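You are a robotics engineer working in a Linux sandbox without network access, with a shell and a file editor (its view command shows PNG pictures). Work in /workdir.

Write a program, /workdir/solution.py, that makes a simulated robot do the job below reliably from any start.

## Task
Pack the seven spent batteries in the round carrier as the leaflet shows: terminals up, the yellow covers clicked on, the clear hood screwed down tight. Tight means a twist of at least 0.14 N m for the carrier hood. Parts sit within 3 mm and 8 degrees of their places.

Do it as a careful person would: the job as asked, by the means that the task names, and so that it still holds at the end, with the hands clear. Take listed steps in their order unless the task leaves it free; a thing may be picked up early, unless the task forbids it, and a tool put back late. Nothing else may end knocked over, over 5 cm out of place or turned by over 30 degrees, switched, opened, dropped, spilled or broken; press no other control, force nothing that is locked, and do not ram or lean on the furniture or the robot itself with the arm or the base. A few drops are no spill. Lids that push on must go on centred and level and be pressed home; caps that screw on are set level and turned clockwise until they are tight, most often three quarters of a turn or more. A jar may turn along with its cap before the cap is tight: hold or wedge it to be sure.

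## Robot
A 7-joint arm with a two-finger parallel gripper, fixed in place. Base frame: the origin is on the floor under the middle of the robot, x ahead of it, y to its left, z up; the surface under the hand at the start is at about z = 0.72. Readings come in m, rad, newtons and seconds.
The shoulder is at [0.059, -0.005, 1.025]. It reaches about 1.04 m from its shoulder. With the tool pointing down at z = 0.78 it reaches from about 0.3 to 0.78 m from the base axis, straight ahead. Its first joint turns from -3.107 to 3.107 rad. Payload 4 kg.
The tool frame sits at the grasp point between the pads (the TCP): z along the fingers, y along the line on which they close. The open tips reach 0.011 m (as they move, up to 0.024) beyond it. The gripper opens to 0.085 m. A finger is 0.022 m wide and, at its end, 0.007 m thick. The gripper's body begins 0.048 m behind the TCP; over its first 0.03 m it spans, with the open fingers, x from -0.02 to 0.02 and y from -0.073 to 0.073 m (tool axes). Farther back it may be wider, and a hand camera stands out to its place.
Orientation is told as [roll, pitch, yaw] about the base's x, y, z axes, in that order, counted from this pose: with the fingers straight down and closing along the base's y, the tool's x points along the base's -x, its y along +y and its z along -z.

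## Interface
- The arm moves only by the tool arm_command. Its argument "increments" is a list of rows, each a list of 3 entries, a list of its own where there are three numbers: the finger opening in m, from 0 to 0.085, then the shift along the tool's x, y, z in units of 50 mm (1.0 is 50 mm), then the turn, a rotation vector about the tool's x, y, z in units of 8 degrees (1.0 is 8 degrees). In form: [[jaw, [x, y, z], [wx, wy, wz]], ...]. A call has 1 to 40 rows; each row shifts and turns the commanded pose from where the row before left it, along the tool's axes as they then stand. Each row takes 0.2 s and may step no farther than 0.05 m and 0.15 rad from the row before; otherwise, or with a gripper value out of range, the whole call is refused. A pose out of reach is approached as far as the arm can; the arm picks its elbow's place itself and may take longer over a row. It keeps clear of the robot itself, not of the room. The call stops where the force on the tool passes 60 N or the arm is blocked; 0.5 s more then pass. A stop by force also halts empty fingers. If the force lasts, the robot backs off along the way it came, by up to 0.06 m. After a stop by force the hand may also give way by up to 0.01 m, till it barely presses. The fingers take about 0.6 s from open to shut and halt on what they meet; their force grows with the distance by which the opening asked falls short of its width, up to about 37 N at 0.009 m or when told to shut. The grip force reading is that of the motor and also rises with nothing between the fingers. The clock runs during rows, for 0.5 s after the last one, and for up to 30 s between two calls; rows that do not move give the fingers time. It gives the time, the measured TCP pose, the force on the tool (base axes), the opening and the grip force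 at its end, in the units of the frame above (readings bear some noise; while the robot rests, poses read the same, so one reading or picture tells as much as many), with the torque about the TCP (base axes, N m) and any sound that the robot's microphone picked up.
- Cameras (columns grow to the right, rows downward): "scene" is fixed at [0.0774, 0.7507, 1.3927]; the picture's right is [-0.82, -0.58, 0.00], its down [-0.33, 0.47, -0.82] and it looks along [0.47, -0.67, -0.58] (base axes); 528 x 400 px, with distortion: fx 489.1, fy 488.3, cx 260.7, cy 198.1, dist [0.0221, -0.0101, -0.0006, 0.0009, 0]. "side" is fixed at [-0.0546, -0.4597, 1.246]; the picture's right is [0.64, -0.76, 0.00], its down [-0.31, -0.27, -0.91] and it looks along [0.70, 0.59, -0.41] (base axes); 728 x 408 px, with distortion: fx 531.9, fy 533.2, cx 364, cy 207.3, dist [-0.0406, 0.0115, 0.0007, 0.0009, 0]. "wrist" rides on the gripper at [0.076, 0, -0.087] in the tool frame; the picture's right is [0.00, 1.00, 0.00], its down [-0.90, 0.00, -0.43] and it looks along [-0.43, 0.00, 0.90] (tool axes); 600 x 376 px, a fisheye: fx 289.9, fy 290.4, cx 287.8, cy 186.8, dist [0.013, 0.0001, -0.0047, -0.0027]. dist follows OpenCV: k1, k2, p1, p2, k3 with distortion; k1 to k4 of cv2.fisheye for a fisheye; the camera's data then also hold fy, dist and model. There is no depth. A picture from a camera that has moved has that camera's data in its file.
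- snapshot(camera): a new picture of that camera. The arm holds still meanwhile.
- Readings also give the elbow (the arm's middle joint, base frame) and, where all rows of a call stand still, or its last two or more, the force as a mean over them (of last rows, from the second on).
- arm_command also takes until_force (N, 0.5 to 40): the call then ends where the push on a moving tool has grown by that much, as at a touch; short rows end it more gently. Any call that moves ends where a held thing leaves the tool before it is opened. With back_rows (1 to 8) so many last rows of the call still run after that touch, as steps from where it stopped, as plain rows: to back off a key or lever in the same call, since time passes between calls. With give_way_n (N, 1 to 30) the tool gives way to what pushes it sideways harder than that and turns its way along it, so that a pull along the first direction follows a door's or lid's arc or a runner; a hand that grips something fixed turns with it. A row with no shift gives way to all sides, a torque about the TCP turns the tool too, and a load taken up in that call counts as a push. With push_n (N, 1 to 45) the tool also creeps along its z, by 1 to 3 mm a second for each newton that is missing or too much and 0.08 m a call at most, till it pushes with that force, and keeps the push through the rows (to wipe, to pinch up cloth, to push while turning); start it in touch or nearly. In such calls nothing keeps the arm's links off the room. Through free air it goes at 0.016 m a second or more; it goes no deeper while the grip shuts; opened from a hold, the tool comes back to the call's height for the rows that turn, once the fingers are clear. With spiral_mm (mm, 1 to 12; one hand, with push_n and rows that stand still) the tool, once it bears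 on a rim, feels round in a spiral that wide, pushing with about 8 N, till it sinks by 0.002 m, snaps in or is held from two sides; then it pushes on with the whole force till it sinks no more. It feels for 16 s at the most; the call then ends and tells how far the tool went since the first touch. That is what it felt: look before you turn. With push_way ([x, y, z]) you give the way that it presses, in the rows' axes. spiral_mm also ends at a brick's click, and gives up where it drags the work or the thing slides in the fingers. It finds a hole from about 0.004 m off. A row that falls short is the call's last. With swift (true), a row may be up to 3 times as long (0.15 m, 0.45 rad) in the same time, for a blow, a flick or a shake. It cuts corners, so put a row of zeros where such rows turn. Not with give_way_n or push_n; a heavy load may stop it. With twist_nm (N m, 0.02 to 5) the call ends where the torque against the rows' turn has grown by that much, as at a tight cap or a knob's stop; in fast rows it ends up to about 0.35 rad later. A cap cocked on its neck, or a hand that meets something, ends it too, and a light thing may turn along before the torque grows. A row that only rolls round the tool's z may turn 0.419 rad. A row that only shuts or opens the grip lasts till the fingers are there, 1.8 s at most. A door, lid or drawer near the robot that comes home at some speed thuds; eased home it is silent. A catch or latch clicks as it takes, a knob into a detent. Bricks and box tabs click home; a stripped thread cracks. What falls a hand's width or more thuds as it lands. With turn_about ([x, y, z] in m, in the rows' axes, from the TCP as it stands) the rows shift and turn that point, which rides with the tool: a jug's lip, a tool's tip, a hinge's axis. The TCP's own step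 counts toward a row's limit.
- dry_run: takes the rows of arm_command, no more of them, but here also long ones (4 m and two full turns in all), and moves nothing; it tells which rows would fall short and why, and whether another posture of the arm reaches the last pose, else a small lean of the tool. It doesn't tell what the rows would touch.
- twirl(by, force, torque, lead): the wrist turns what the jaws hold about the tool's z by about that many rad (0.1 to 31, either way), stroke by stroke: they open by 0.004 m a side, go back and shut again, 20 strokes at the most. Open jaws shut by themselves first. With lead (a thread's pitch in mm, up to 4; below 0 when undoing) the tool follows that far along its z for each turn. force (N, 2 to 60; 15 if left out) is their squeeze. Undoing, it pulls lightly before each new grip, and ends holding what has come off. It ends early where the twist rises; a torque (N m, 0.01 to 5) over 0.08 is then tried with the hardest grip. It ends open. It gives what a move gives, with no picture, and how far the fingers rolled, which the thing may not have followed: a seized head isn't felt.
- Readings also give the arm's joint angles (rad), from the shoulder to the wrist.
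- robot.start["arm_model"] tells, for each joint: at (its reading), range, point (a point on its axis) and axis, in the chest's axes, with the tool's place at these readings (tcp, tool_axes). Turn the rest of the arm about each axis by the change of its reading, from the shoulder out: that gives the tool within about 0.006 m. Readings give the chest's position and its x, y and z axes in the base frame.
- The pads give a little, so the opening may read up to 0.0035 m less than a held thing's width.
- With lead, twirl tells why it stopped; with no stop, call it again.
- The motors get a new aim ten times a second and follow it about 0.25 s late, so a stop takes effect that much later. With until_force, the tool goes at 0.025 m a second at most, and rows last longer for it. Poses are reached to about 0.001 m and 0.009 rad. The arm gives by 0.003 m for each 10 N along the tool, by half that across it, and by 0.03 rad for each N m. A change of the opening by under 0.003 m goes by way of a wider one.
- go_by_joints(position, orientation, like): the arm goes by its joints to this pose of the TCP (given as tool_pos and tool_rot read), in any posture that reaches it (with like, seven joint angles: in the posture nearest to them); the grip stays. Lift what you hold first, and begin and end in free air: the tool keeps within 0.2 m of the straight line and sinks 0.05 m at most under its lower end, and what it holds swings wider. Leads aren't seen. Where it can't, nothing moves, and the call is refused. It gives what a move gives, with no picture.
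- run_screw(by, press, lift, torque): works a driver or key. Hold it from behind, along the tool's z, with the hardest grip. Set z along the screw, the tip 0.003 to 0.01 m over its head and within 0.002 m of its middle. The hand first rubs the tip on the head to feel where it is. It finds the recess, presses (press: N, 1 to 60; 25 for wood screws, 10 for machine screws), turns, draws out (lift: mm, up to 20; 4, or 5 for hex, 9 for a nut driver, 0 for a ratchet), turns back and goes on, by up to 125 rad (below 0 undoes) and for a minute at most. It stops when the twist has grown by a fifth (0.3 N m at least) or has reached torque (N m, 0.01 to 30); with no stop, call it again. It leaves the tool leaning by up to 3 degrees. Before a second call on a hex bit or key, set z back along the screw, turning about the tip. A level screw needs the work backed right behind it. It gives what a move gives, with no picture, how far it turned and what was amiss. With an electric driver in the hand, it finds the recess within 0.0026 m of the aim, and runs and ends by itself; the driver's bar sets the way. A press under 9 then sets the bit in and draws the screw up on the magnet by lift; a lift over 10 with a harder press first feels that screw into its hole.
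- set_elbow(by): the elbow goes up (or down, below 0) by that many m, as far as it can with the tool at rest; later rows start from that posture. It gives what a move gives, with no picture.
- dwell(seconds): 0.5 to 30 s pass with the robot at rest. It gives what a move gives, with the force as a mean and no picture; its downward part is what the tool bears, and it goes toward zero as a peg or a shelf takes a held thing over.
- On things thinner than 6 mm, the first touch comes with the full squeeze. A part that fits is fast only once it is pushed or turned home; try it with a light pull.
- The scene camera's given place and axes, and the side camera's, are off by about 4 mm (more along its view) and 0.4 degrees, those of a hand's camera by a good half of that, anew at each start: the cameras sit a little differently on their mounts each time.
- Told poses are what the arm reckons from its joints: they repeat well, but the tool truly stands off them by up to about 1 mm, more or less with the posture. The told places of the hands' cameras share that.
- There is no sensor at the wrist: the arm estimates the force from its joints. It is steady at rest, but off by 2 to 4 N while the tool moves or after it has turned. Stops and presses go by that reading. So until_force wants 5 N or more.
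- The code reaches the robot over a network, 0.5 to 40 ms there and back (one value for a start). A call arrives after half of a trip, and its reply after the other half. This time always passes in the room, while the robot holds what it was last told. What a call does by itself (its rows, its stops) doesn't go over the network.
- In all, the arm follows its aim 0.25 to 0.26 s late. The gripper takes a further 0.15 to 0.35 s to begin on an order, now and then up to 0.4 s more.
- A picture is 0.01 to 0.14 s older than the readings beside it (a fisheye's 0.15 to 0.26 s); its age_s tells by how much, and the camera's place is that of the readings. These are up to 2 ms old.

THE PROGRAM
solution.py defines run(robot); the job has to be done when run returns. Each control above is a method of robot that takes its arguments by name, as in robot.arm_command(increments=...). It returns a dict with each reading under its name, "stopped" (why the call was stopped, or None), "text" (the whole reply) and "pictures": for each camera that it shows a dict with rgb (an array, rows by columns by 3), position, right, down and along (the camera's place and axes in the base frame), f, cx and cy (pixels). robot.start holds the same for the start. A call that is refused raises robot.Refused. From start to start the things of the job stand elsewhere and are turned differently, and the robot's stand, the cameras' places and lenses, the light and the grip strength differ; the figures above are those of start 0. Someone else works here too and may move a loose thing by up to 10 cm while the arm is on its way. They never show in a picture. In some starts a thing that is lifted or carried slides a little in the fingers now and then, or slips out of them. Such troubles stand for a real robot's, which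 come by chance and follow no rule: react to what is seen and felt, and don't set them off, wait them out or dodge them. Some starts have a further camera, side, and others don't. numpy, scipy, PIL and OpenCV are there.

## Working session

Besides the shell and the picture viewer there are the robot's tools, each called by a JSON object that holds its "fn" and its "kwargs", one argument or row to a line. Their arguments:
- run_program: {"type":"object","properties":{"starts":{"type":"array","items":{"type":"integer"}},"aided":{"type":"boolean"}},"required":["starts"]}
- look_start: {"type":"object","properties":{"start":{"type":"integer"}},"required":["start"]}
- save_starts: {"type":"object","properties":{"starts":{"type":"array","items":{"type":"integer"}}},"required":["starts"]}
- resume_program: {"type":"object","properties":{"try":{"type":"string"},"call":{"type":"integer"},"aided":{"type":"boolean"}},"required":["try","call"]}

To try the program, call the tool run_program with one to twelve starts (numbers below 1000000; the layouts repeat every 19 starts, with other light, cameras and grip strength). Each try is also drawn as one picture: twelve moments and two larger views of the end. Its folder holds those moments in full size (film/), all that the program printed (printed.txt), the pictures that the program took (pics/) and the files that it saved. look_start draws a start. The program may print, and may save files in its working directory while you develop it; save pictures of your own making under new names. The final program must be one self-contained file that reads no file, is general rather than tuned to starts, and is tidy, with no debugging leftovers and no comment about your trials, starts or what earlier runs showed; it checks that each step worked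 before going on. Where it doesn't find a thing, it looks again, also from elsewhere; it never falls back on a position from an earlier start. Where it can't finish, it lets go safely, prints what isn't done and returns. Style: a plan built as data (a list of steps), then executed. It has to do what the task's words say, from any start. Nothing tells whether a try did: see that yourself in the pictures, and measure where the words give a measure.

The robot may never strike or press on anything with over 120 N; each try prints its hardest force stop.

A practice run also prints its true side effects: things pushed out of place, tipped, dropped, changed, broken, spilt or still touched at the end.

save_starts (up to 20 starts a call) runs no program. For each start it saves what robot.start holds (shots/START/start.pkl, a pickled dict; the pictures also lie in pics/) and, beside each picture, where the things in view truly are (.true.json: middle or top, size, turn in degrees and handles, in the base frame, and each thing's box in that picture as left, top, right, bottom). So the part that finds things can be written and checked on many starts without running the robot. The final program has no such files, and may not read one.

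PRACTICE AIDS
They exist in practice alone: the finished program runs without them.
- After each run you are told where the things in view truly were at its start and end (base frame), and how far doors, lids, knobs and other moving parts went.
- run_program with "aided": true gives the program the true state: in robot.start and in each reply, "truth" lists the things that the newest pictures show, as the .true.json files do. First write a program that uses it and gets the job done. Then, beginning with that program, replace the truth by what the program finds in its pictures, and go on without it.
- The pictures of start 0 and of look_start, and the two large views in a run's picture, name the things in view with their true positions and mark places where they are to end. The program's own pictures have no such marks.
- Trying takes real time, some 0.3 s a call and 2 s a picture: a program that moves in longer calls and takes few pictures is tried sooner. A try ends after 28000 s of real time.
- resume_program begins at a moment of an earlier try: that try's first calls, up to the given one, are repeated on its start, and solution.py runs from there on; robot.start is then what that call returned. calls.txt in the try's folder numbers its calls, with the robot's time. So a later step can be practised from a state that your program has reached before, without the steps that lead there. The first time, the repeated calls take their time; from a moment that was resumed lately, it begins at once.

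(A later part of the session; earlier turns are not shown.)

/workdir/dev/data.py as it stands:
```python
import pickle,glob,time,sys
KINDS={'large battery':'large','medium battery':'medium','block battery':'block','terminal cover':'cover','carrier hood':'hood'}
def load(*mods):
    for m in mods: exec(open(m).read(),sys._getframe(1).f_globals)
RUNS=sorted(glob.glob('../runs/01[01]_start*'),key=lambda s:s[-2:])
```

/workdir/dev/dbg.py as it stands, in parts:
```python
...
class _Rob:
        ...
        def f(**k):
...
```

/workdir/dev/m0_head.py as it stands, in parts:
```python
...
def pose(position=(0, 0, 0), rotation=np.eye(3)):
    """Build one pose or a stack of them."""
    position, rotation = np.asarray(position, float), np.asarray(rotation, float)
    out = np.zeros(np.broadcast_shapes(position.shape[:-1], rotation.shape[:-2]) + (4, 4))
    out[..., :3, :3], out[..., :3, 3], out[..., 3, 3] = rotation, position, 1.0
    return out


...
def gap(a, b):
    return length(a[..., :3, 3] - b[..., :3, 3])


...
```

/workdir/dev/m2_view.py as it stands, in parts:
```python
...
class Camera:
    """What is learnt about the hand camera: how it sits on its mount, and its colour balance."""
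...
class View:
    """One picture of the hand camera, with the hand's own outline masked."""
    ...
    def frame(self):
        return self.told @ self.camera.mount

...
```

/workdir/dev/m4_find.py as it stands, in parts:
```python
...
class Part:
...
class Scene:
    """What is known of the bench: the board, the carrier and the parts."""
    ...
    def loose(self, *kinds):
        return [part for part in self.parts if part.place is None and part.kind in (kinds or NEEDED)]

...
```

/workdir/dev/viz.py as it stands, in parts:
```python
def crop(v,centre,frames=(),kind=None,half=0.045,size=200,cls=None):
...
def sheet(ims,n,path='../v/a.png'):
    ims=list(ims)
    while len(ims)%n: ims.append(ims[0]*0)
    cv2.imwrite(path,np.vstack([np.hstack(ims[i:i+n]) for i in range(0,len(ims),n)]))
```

```bash
cd /workdir/dev; cat >> data.py <<'E'
MODS=('m0_head.py','m1_solids.py','m2_view.py','m3_fit.py','m4_find.py','m5_arm.py','m6_plan.py','viz.py','shots.py')
E
cat > shots.py <<'E'
import json
_S={}
def shots_of(run):
    if run not in _S: _S[run]=pickle.load(open(f'../runs/{run}/shots.pkl','rb'))
    return _S[run]
def shot(run,k):
    s=shots_of(run)[k-1]; rgb=cv2.imread(f"../runs/{run}/pics/{s['n']:03d}_wrist.png")[...,::-1].copy(); t=s['told']
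    pic=dict(rgb=rgb,position=t[:3,3],right=t[:3,0],down=t[:3,1],along=t[:3,2],f=s['focal'][0],fy=s['focal'][1],cx=s['centre'][0],cy=s['centre'][1],dist=s['dist'])
    last=shots_of(run)[max(k-1,min(10,len(shots_of(run))-1))]
    v=View(pic,s['tool'],s['width'],Camera(last['mount'],last['gain'])); v.s=s; v.index=k
    S=Scene(*s['scene'][:2]); S.parts=[Part(*p) for p in s['scene'][2]]; v.S=S
    return v
def truth_of(v,kind,near):
    T=[t for t in v.s['truth'] if KINDS.get(t['name'])==kind]
    return min(T,key=lambda t:np.linalg.norm(np.array(t['centre'])-near)) if T else None
def whole(v): return np.clip(v.rgb*v.camera.gain*1.1,0,255).astype(np.uint8)[::-1,::-1,::-1].copy()
E
grep -hE "False|TROUBLE|PACK|picked d[12]|hold|lowered|spiral|left the|thud" ../runs/012_start{1,21,34}/log.txt | grep -vE "^.{0,14}PACK" | cut -c1-150 | awk 'NR<=150'
```

```text
[62#22]  sharpen pic10 large False [ 0.535 -0.1    0.76 ] moved (0.0 0.0 0.0) q=0.32 tilt 0 err(0.5 -0.2 -0.5) tilt 0/0
[62#22] TROUBLE the large is no longer where it was seen
[215#72]  picked d1 cost 3.6 w=0.0332 tooltilt 15
[216#73]      arm_  z=0.8792 F=[-0.6, -0.5, -1.0] Tz=-0.2 w=0.0304 ff=2.5 heard: thud 
[218#74]      go_b  z=0.8789 F=[-1.3, 0.2, -0.4] Tz=0.0 w=0.0 ff=24.5 the held thing left the tool; the commanded pose
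[218#74] TROUBLE the large slipped out of the fingers
[258#93]   hold pic34 (-0.1 0.3 0.7) pitch -0.4 q=0.74 err(0.8 -0.5 -1.0) tilt 0/1
[265#97]   lowered short=-0.5 lateral (0.3 -0.2)
[273#103]  sharpen pic36 large False [ 0.78  -0.199  0.751] moved (0.0 0.0 0.0) q=0.33 tilt 0 err(1.2 0.5 -0.5) tilt 0/0
[273#103] TROUBLE the large is no longer where it was seen
[307#118]  picked d1 cost 3.6 w=0.0332 tooltilt 15
[313#122]   hold pic41 (-0.6 -0.2 0.3) pitch -1.1 q=0.76 err(0.1 0.8 -1.2) tilt 1/0
[318#126]   lowered short=-0.8 lateral (0.8 -0.5)
[334#136]   hold pic43 (2.2 0.4 5.1) pitch 13.8 q=0.71 err(-3.5 -1.5 -3.7) tilt 14/17
[340#140]   lowered short=15.0 lateral (0.5 -0.3)
[353#141]      arm_ {'push_n': 12, 'spiral_mm': 4} z=0.7954 F=[2.0, -1.1, 0.8] Tz=-0.04 w=0.0324 ff=29.9 the tool went since the first touch: [-0.0072
[373#155]   hold pic46 (-1.3 -0.4 0.6) pitch -1.0 q=0.73 err(0.2 0.5 -0.2) tilt 1/0
[380#159]   lowered short=-0.4 lateral (-0.3 0.4)
[399#171]   hold pic49 (-0.0 -0.2 0.7) pitch -0.7 q=0.72 err(0.2 0.3 -0.2) tilt 1/0
[406#175]   lowered short=0.4 lateral (-0.5 0.0)
[426#189]   hold pic52 (-2.5 -0.1 21.9) pitch 12.9 q=0.72 err(2.0 2.6 -2.9) tilt 13/13 dyaw -1
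[432#193]   lowered short=15.8 lateral (-0.1 -0.2)
[441#194]      arm_ {'push_n': 12, 'spiral_mm': 4} z=0.8053 F=[-1.7, -1.3, 1.4] Tz=-0.14 w=0.0176 ff=29.7 the tool went since the first touch: [0.0037
[462#207]   hold pic55 (-1.0 -0.1 0.9) pitch -1.2 q=0.85 err(-0.4 0.2 -1.7) tilt 1/0 dyaw 0
[468#211]   lowered short=16.7 lateral (0.9 -0.1)
[474#212]      arm_ {'push_n': 12, 'spiral_mm': 4} z=0.7874 F=[1.2, 0.2, 0.8] Tz=0.05 w=0.0176 ff=29.5 the tool went since the first touch: [-0.003, 0
[480#216]   seated pic56 False q=0.62 err(-0.4 0.0 -1.4) tilt 0/0 dyaw 0
[480#216] TROUBLE the block does not sit in its place
[558#247]   hold pic66 (-0.7 -0.0 1.1) pitch -0.6 q=0.81 err(-0.1 -0.1 -1.3) tilt 1/0 dyaw 0
[563#251]   lowered short=47.2 lateral (1.0 -0.1)
[580#252]      arm_ {'push_n': 12, 'spiral_mm': 4} z=0.8358 F=[-2.2, 1.6, 8.6] Tz=0.1 w=0.0176 ff=29.6 the tool went since the first touch: [0.0008, 0
[582#255]   hold pic67 (-0.5 0.3 3.6) pitch -0.1 q=0.82 err(-1.0 0.3 -1.9) tilt 0/1 dyaw -0
[587#259]   lowered short=47.1 lateral (0.6 -0.1)
[605#260]      arm_ {'push_n': 12, 'spiral_mm': 4} z=0.8392 F=[-0.9, -0.5, 6.2] Tz=0.07 w=0.0176 ff=29.6 the tool went since the first touch: [0.0003,
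[607#263]   hold pic68 (-0.4 -0.3 0.6) pitch 0.1 q=0.84 err(-1.2 0.2 -2.1) tilt 0/1 dyaw -0
[612#267]   lowered short=46.1 lateral (0.0 0.1)
[629#268]      arm_ {'push_n': 12, 'spiral_mm': 4} z=0.8389 F=[-2.2, 0.9, 8.7] Tz=-0.09 w=0.0176 ff=30.0 the tool went since the first touch: [0.0002,
[630#269] TROUBLE the block does not go into its seat
[632#271]   hold pic69 (-0.3 0.7 -0.1) pitch -0.2 q=0.81 err(-1.1 -1.2 -2.0) tilt 0/1 dyaw -0
[638#275]   lowered short=-2.1 lateral (0.2 0.2)
[653#286]   hold pic71 (-1.8 -0.3 2.3) pitch -0.5 q=0.81 err(-0.4 0.4 -1.9) tilt 0/1 dyaw -0
[658#290]   lowered short=46.3 lateral (0.3 -0.3)
[675#291]      arm_ {'push_n': 12, 'spiral_mm': 4} z=0.8365 F=[-0.1, -1.2, 7.3] Tz=-0.03 w=0.0176 ff=30.0 the tool went since the first touch: [0.0, 0
[687#295]   hold pic72 (-1.6 0.6 0.3) pitch 0.6 q=0.74 err(2.5 -0.6 -2.4) tilt 1/1 dyaw 0
[692#299]   lowered short=45.2 lateral (0.1 1.2)
[709#300]      arm_ {'push_n': 12, 'spiral_mm': 4} z=0.8359 F=[-1.0, -1.7, 8.6] Tz=-0.05 w=0.0176 ff=29.9 the tool went since the first touch: [-0.000
[710#301] TROUBLE the hand did not get to its goal (out of reach)
[712#303]   hold pic73 (0.0 0.2 -0.1) pitch 0.0 q=0.85 err(2.1 -2.3 -2.7) tilt 0/0 dyaw 0
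[718#307]   lowered short=-2.4 lateral (0.3 0.4)
[732#318]   hold pic75 (-2.6 0.4 2.4) pitch 0.3 q=0.73 err(3.0 -0.5 -2.2) tilt 0/1 dyaw 1
[737#322]   lowered short=46.1 lateral (0.2 0.5)
[754#323]      arm_ {'push_n': 12, 'spiral_mm': 4} z=0.8361 F=[-0.9, -1.4, 6.6] Tz=0.19 w=0.0176 ff=29.7 the tool went since the first touch: [-0.0004
[756#326]   hold pic76 (-0.2 0.1 0.0) pitch 0.1 q=0.73 err(2.9 -1.2 -2.2) tilt 0/0 dyaw -0
[761#330]   lowered short=46.1 lateral (-0.1 -0.4)
[778#331]      arm_ {'push_n': 12, 'spiral_mm': 4} z=0.836 F=[-0.8, -0.4, 8.8] Tz=-0.02 w=0.0176 ff=30.3 the tool went since the first touch: [-0.0002
[779#332] TROUBLE the hand did not get to its goal (out of reach)
[782#334]   hold pic77 (0.4 -0.1 0.3) pitch 0.2 q=0.86 err(2.2 -2.3 -3.3) tilt 0/0 dyaw -0
[787#338]   lowered short=-2.5 lateral (0.4 0.4)
[801#349]   hold pic79 (-3.1 0.6 3.2) pitch 0.4 q=0.72 err(3.0 -1.0 -3.7) tilt 1/1 dyaw -0
[806#353]   lowered short=44.9 lateral (0.3 0.6)
[824#354]      arm_ {'push_n': 12, 'spiral_mm': 4} z=0.8358 F=[1.0, -1.1, 5.8] Tz=0.03 w=0.0176 ff=29.9 the tool went since the first touch: [-0.0003,
[826#357]   hold pic80 (-0.2 0.1 0.2) pitch 0.1 q=0.75 err(3.0 -1.0 -3.4) tilt 0/0 dyaw 0
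[831#361]   lowered short=45.1 lateral (-0.3 -0.1)
[848#362]      arm_ {'push_n': 12, 'spiral_mm': 4} z=0.8358 F=[-0.9, 1.8, 8.0] Tz=-0.2 w=0.0176 ff=29.9 the tool went since the first touch: [-0.0001,
[850#365]   hold pic81 (-0.2 -0.2 -0.2) pitch 0.6 q=0.74 err(3.3 -1.5 -3.0) tilt 1/0 dyaw 0
[855#369]   lowered short=44.9 lateral (0.7 0.9)
[872#370]      arm_ {'push_n': 12, 'spiral_mm': 4} z=0.8359 F=[-0.1, -1.1, 7.3] Tz=-0.01 w=0.0176 ff=30.1 the tool went since the first touch: [-0.000
[873#371] TROUBLE the block does not go into its seat
[875#373]   hold pic82 (0.6 0.0 0.1) pitch -0.1 q=0.85 err(2.1 -2.6 -3.1) tilt 0/1 dyaw -0
[881#377]   lowered short=-2.8 lateral (0.5 0.8)
[896#388]   hold pic84 (-1.3 0.2 0.8) pitch -0.4 q=0.75 err(1.5 -0.5 -1.4) tilt 0/0 dyaw 1
[901#392]   lowered short=47.6 lateral (0.0 0.3)
[918#393]      arm_ {'push_n': 12, 'spiral_mm': 4} z=0.8356 F=[-0.2, -0.2, 6.6] Tz=-0.15 w=0.0176 ff=29.9 the tool went since the first touch: [-0.000
[920#396]   hold pic85 (-0.3 0.2 0.3) pitch 0.0 q=0.74 err(2.5 -0.8 -2.0) tilt 0/0 dyaw -0
[925#400]   lowered short=47.0 lateral (0.2 -0.1)
[942#401]      arm_ {'push_n': 12, 'spiral_mm': 4} z=0.8356 F=[1.4, -0.5, 6.8] Tz=-0.01 w=0.0176 ff=29.8 the tool went since the first touch: [-0.0014
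[943#402] TROUBLE the hand did not get to its goal (out of reach)
[945#404]   hold pic86 (-0.4 0.3 0.2) pitch -0.3 q=0.85 err(2.2 -1.7 -1.3) tilt 1/0 dyaw 0
[950#408]   lowered short=-1.4 lateral (-0.2 0.5)
[965#419]   hold pic88 (-1.7 0.2 0.8) pitch -0.5 q=0.70 err(1.8 -0.5 -1.9) tilt 1/1 dyaw -0
[970#423]   lowered short=47.0 lateral (0.3 0.7)
[987#424]      arm_ {'push_n': 12, 'spiral_mm': 4} z=0.8352 F=[2.4, -0.5, 5.7] Tz=0.02 w=0.0176 ff=30.2 the tool went since the first touch: [-0.0003,
[989#427]   hold pic89 (-0.6 0.1 -0.0) pitch -0.2 q=0.74 err(2.6 -1.1 -1.9) tilt 0/0 dyaw -1
[994#431]   lowered short=46.8 lateral (1.0 -0.6)
[1012#432]      arm_ {'push_n': 12, 'spiral_mm': 4} z=0.8352 F=[0.5, -0.8, 8.5] Tz=-0.02 w=0.0176 ff=30.5 the tool went since the first touch: [-0.002
[1014#435]   hold pic90 (-0.1 0.2 0.4) pitch -0.1 q=0.74 err(2.4 -1.0 -2.3) tilt 0/0 dyaw -0
[1019#439]   lowered short=46.6 lateral (-0.0 0.3)
[1036#440]      arm_ {'push_n': 12, 'spiral_mm': 4} z=0.8352 F=[-0.4, 2.1, 5.1] Tz=-0.1 w=0.0176 ff=29.2 the tool went since the first touch: [0.0005,
[1037#441] TROUBLE the block does not go into its seat
[1039#443]   hold pic91 (0.3 0.2 0.4) pitch -0.0 q=0.86 err(1.5 -2.2 -2.5) tilt 0/0 dyaw -0
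[1044#447]   lowered short=-2.2 lateral (-0.1 -0.4)
[1059#458]   hold pic93 (-2.0 0.3 2.2) pitch -0.3 q=0.74 err(2.5 -0.8 -2.3) tilt 1/0 dyaw -0
[1064#462]   lowered short=46.5 lateral (0.1 0.2)
[1081#463]      arm_ {'push_n': 12, 'spiral_mm': 4} z=0.8363 F=[2.6, 0.6, 5.6] Tz=0.02 w=0.0176 ff=29.5 the tool went since the first touch: [-0.0001,
[1082#464] TROUBLE the hand did not get to its goal (out of reach)
[1084#466]   hold pic94 (-0.2 0.0 0.2) pitch -0.3 q=0.86 err(1.5 -1.8 -2.4) tilt 0/0 dyaw -0
[1089#470]   lowered short=-1.9 lateral (-0.0 1.1)
[79#31]   hold pic11 (-0.1 0.1 0.8) pitch -0.4 q=0.66 err(1.4 -0.4 -1.0) tilt 0/0
[86#35]   lowered short=0.4 lateral (0.4 0.2)
[103#47]   hold pic14 (-1.1 0.2 -0.3) pitch -0.9 q=0.60 err(1.1 -0.1 -0.9) tilt 1/0
[111#51]   lowered short=-0.1 lateral (-0.3 0.6)
[128#63]   hold pic17 (-0.9 0.7 0.3) pitch -0.3 q=0.61 err(1.7 0.2 -0.7) tilt 0/0
[135#67]   lowered short=-0.0 lateral (-0.2 0.4)
[151#77]  picked d1 cost 3.7 w=0.0256 tooltilt 15
[154#79]   hold pic20 (0.1 0.4 1.7) pitch -0.3 q=0.76 err(1.3 -2.9 -1.5) tilt 0/0
[159#83]   lowered short=-1.4 lateral (-0.1 1.2)
[172#93]   hold pic22 (0.1 0.4 1.5) pitch -1.1 q=0.68 err(1.7 -1.3 -1.3) tilt 1/0
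[178#97]   lowered short=16.3 lateral (-0.2 0.1)
[181#98]      arm_ {'push_n': 12, 'spiral_mm': 4} z=0.7906 F=[1.1, 0.7, 2.1] Tz=-0.06 w=0.0256 ff=37.7 the tool went since the first touch: [-0.0002, 
[201#112]   hold pic25 (2.1 1.1 2.2) pitch -1.3 q=0.66 err(1.4 -1.2 0.1) tilt 1/0 dyaw 0
[209#116]   lowered short=1.3 lateral (0.1 0.1)
[230#130]   hold pic28 (-1.8 0.1 1.5) pitch -0.9 q=0.81 err(-0.3 -0.3 -2.2) tilt 1/0 dyaw 0
[236#134]   lowered short=16.4 lateral (0.1 0.3)
[242#135]      arm_ {'push_n': 12, 'spiral_mm': 4} z=0.7904 F=[1.2, 0.8, -0.4] Tz=-0.13 w=0.0176 ff=37.3 the tool went since the first touch: [-0.0027
[247#139]   seated pic29 False q=0.67 err(-0.3 0.3 -2.1) tilt 1/0 dyaw 0
[247#139] TROUBLE the block does not sit in its place
[413#194]  picked d2 cost 8.0 w=0.0176 tooltilt 30
[415#196]   hold pic49 (-1.0 0.0 1.9) pitch 0.6 q=0.88 err(-1.5 -1.4 -1.3) tilt 91/89 dyaw 76
[421#200]   lowered short=-1.2 lateral (0.1 -0.4)
[437#210]  picked d1 cost 4.9 w=0.0176 tooltilt 34
[438#211] TROUBLE the arm refused a move: it found no way there; nothing moved
[438#211] TROUBLE the arm refused a move: it found no way there; nothing moved
[440#212] TROUBLE the arm refused a move: it found no way there; nothing moved
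[440#212] TROUBLE the arm refused a move: it found no way there; nothing moved
[443#213] TROUBLE the arm refused a move: it found no way there; nothing moved
[443#213] TROUBLE the arm refused a move: it found no way there; nothing moved
[445#214] TROUBLE the arm refused a move: it found no way there; nothing moved
[445#214] TROUBLE the arm refused a move: it found no way there; nothing moved
[448#215] TROUBLE the arm refused a move: it found no way there; nothing moved
[448#215] TROUBLE the arm refused a move: it found no way there; nothing moved
[451#216] TROUBLE the arm refused a move: it found no way there; nothing moved
[451#216] TROUBLE the arm refused a move: it found no way there; nothing moved
[453#217] TROUBLE the arm refused a move: it found no way there; nothing moved
[453#217] TROUBLE the arm refused a move: it found no way there; nothing moved
[72#28]   hold pic11 (-0.3 0.2 1.1) pitch -0.3 q=0.73 err(1.1 0.0 -1.1) tilt 0/0
[79#32]   lowered short=-0.6 lateral (0.5 -0.1)
[101#45]   hold pic14 (0.3 -0.1 -0.2) pitch -0.8 q=0.64 err(0.2 -0.4 -0.4) tilt 1/0
[109#49]   lowered short=-0.1 lateral (0.2 -0.4)
[126#61]   hold pic17 (-0.0 0.7 0.8) pitch -0.1 q=0.70 err(0.8 0.1 0.3) tilt 1/0
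[134#65]   lowered short=-0.3 lateral (0.2 0.2)
[152#77]   hold pic20 (-1.4 0.1 0.8) pitch -1.1 q=0.65 err(0.4 -0.5 -0.3) tilt 1/0
[160#81]   lowered short=-0.5 lateral (-0.0 0.1)
[178#93]   hold pic23 (-3.1 -0.1 4.0) pitch 1.1 q=0.72 err(-1.7 -2.4 -4.3) tilt 1/1 dyaw 0
[184#97]   lowered short=14.9 lateral (0.9 -0.4)
[189#98]      arm_ {'push_n': 12, 'spiral_mm': 4} z=0.7877 F=[0.9, -0.2, 1.7] Tz=0.02 w=0.0177 ff=32.2 the tool went since the first touch: [-0.0023, 
[205#108]  picked d1 cost 3.6 w=0.0264 tooltilt 15
[207#110]   hold pic26 (-3.2 -0.7 4.7) pitch 0.4 q=0.72 err(-1.0 0.9 -5.0) tilt 0/0 dyaw 0
[213#114]   lowered short=-5.5 lateral (0.4 -0.0)
[236#128]   hold pic28 (-2.1 0.2 2.3) pitch -0.2 q=0.74 err(1.4 -0.9 -1.5) tilt 0/0 dyaw -0
[244#132]   lowered short=-1.5 lateral (0.5 0.0)
```

```bash
cd /workdir/dev; grep -A60 "PACK block 5" ../runs/012_start34/log.txt | grep -v "carrier pic" | head -48 | cut -c1-160; cat > t16.py <<'E'
from data import *
load(*MODS)
ims=[]
for run,k in (('012_start0',10),('012_start0',39),('012_start0',85),('012_start1',10),('012_start1',36)):
    v=shot(run,k); p=min(v.S.loose(),key=lambda p:gap(p.frame,v.tool@pose((0,0,.09))))
    ims.append(crop(v,p.frame[:3,3],[p.frame],p.kind,half=0.035,size=300))
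for run,k in (('012_start0',92),('012_start0',98),('012_start34',23),('012_start21',25),('012_start1',55)):
    v=shot(run,k); kind,h=v.s['held']; f=v.tool@h
    ims.append(crop(v,f[:3,3],[f],kind,half=0.035,size=300))
sheet(ims,5)
a=cv2.imread('../v/a.png'); b=np.hstack([whole(shot('012_start0',110)),whole(shot('012_start0',108)),np.zeros((376,300,3),np.uint8)]); cv2.imwrite('../v/a.png',np.vstack([a,b]))
E
python3 t16.py
```

```text
[249#136] PACK block 5
[254#138]  sharpen pic30 block True [ 0.866 -0.218  0.744] moved (-0.6 0.6 0.0) q=0.72 tilt 0 err(-0.1 0.4 0.1) tilt 0/0 dyaw -1
[262#142]  picked d1 cost 12.2 w=0.0312 tooltilt 45
[262#142]  put_down
[264#144]   hold pic31 (0.4 -1.5 0.2) pitch 0.5 q=0.29 err(-1.2 1.3 -0.5) tilt 0/0 dyaw -46
[270#148]      arm_  z=0.7718 F=[0.5, 0.1, 0.9] Tz=0.13 w=0.0312 ff=32.0 stopped in row 6: the force on the tool changed 
[270#148]   lowered short=-0.8 lateral (-0.2 -0.6)
[275#152]  sharpen pic32 block True [ 0.646 -0.193  0.753] moved (0.7 -2.0 -0.1) q=0.67 tilt 0 err(-0.3 -0.6 0.1) tilt 0/0 dyaw -1
[282#156] TROUBLE the block slipped out of the fingers
[285#157] PACK block 5
[285#157] SEARCH {'block': 1} [[0.646, -0.193, 0.783]]
[301#165] find 3 views; missing {}
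[301#165]     block [ 0.645 -0.186  0.753] q=0.69 tilt 0
[309#167]  sharpen pic36 block True [ 0.644 -0.186  0.753] moved (-0.3 0.3 0.0) q=0.81 tilt 0 err(0.3 0.4 0.1) tilt 0/0 dyaw -0
[316#171] TROUBLE the block slipped out of the fingers
[319#172] PACK block 5
[319#172] SEARCH {'block': 1} [[0.644, -0.186, 0.783]]
[337#180] find 3 views; missing {}
[337#180]     block [ 0.643 -0.174  0.753] q=0.66 tilt 0
[343#182]  sharpen pic40 block True [ 0.643 -0.174  0.753] moved (0.4 0.0 0.0) q=0.84 tilt 0 err(0.4 -0.3 0.1) tilt 0/0 dyaw 0
[350#186]  picked d0 cost 0.0 w=0.0177 tooltilt 0
[352#188]   hold pic41 (-1.5 0.2 3.8) pitch 0.2 q=0.79 err(0.4 -1.8 -3.0) tilt 0/0 dyaw -1
[359#192]      arm_  z=0.7886 F=[1.0, 0.2, 3.1] Tz=0.09 w=0.0177 ff=32.0 stopped in row 11: the force on the tool changed
[359#192]   lowered short=-2.4 lateral (0.0 -1.0)
[361#193]      arm_ {'push_n': 15} z=0.7884 F=[-3.5, 0.5, 15.3] Tz=0.08 w=0.0177 ff=32.1 
[364#196]   seated pic42 False q=0.63 err(0.3 -1.9 -2.8) tilt 0/0 dyaw 0
[364#196] TROUBLE the block does not sit in its place
[367#197] PACK block 5
[367#197] SEARCH {'block': 1} [[0.673, -0.027, 0.76]]
[384#205] find 3 views; missing {'block': 1}
[408#216] find 8 views; missing {'block': 1}
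[454#230] find 14 views; missing {'block': 1}
[490#240] find 18 views; missing {'block': 1}
[490#240] TROUBLE no loose block is to be seen
[511#241] PACK block 5
[511#241] SEARCH {'block': 1} []
[534#252] find 5 views; missing {'block': 1}
[580#266] find 11 views; missing {'block': 1}
[616#276] find 15 views; missing {'block': 1}
[616#276] TROUBLE no loose block is to be seen
[635#277] PACK block 5
[635#277] SEARCH {'block': 1} []
[658#288] find 5 views; missing {'block': 1}
[702#302] find 11 views; missing {'block': 1}
[739#312] find 15 views; missing {'block': 1}
[739#312] TROUBLE no loose block is to be seen
[760#313] PACK block 5
[760#313] SEARCH {'block': 1} [][ WARN:0@0.610] global loadsave.cpp:275 findDecoder imread_('../runs/012_start0/pics/119_wrist.png'): can't open/read file: check file path/integrity
Traceback (most recent call last):
  File "/workdir/dev/t16.py", line 5, in <module>
    v=shot(run,k); p=min(v.S.loose(),key=lambda p:gap(p.frame,v.tool@pose((0,0,.09))))
  File "<string>", line 7, in shot
TypeError: 'NoneType' object is not subscriptable
```

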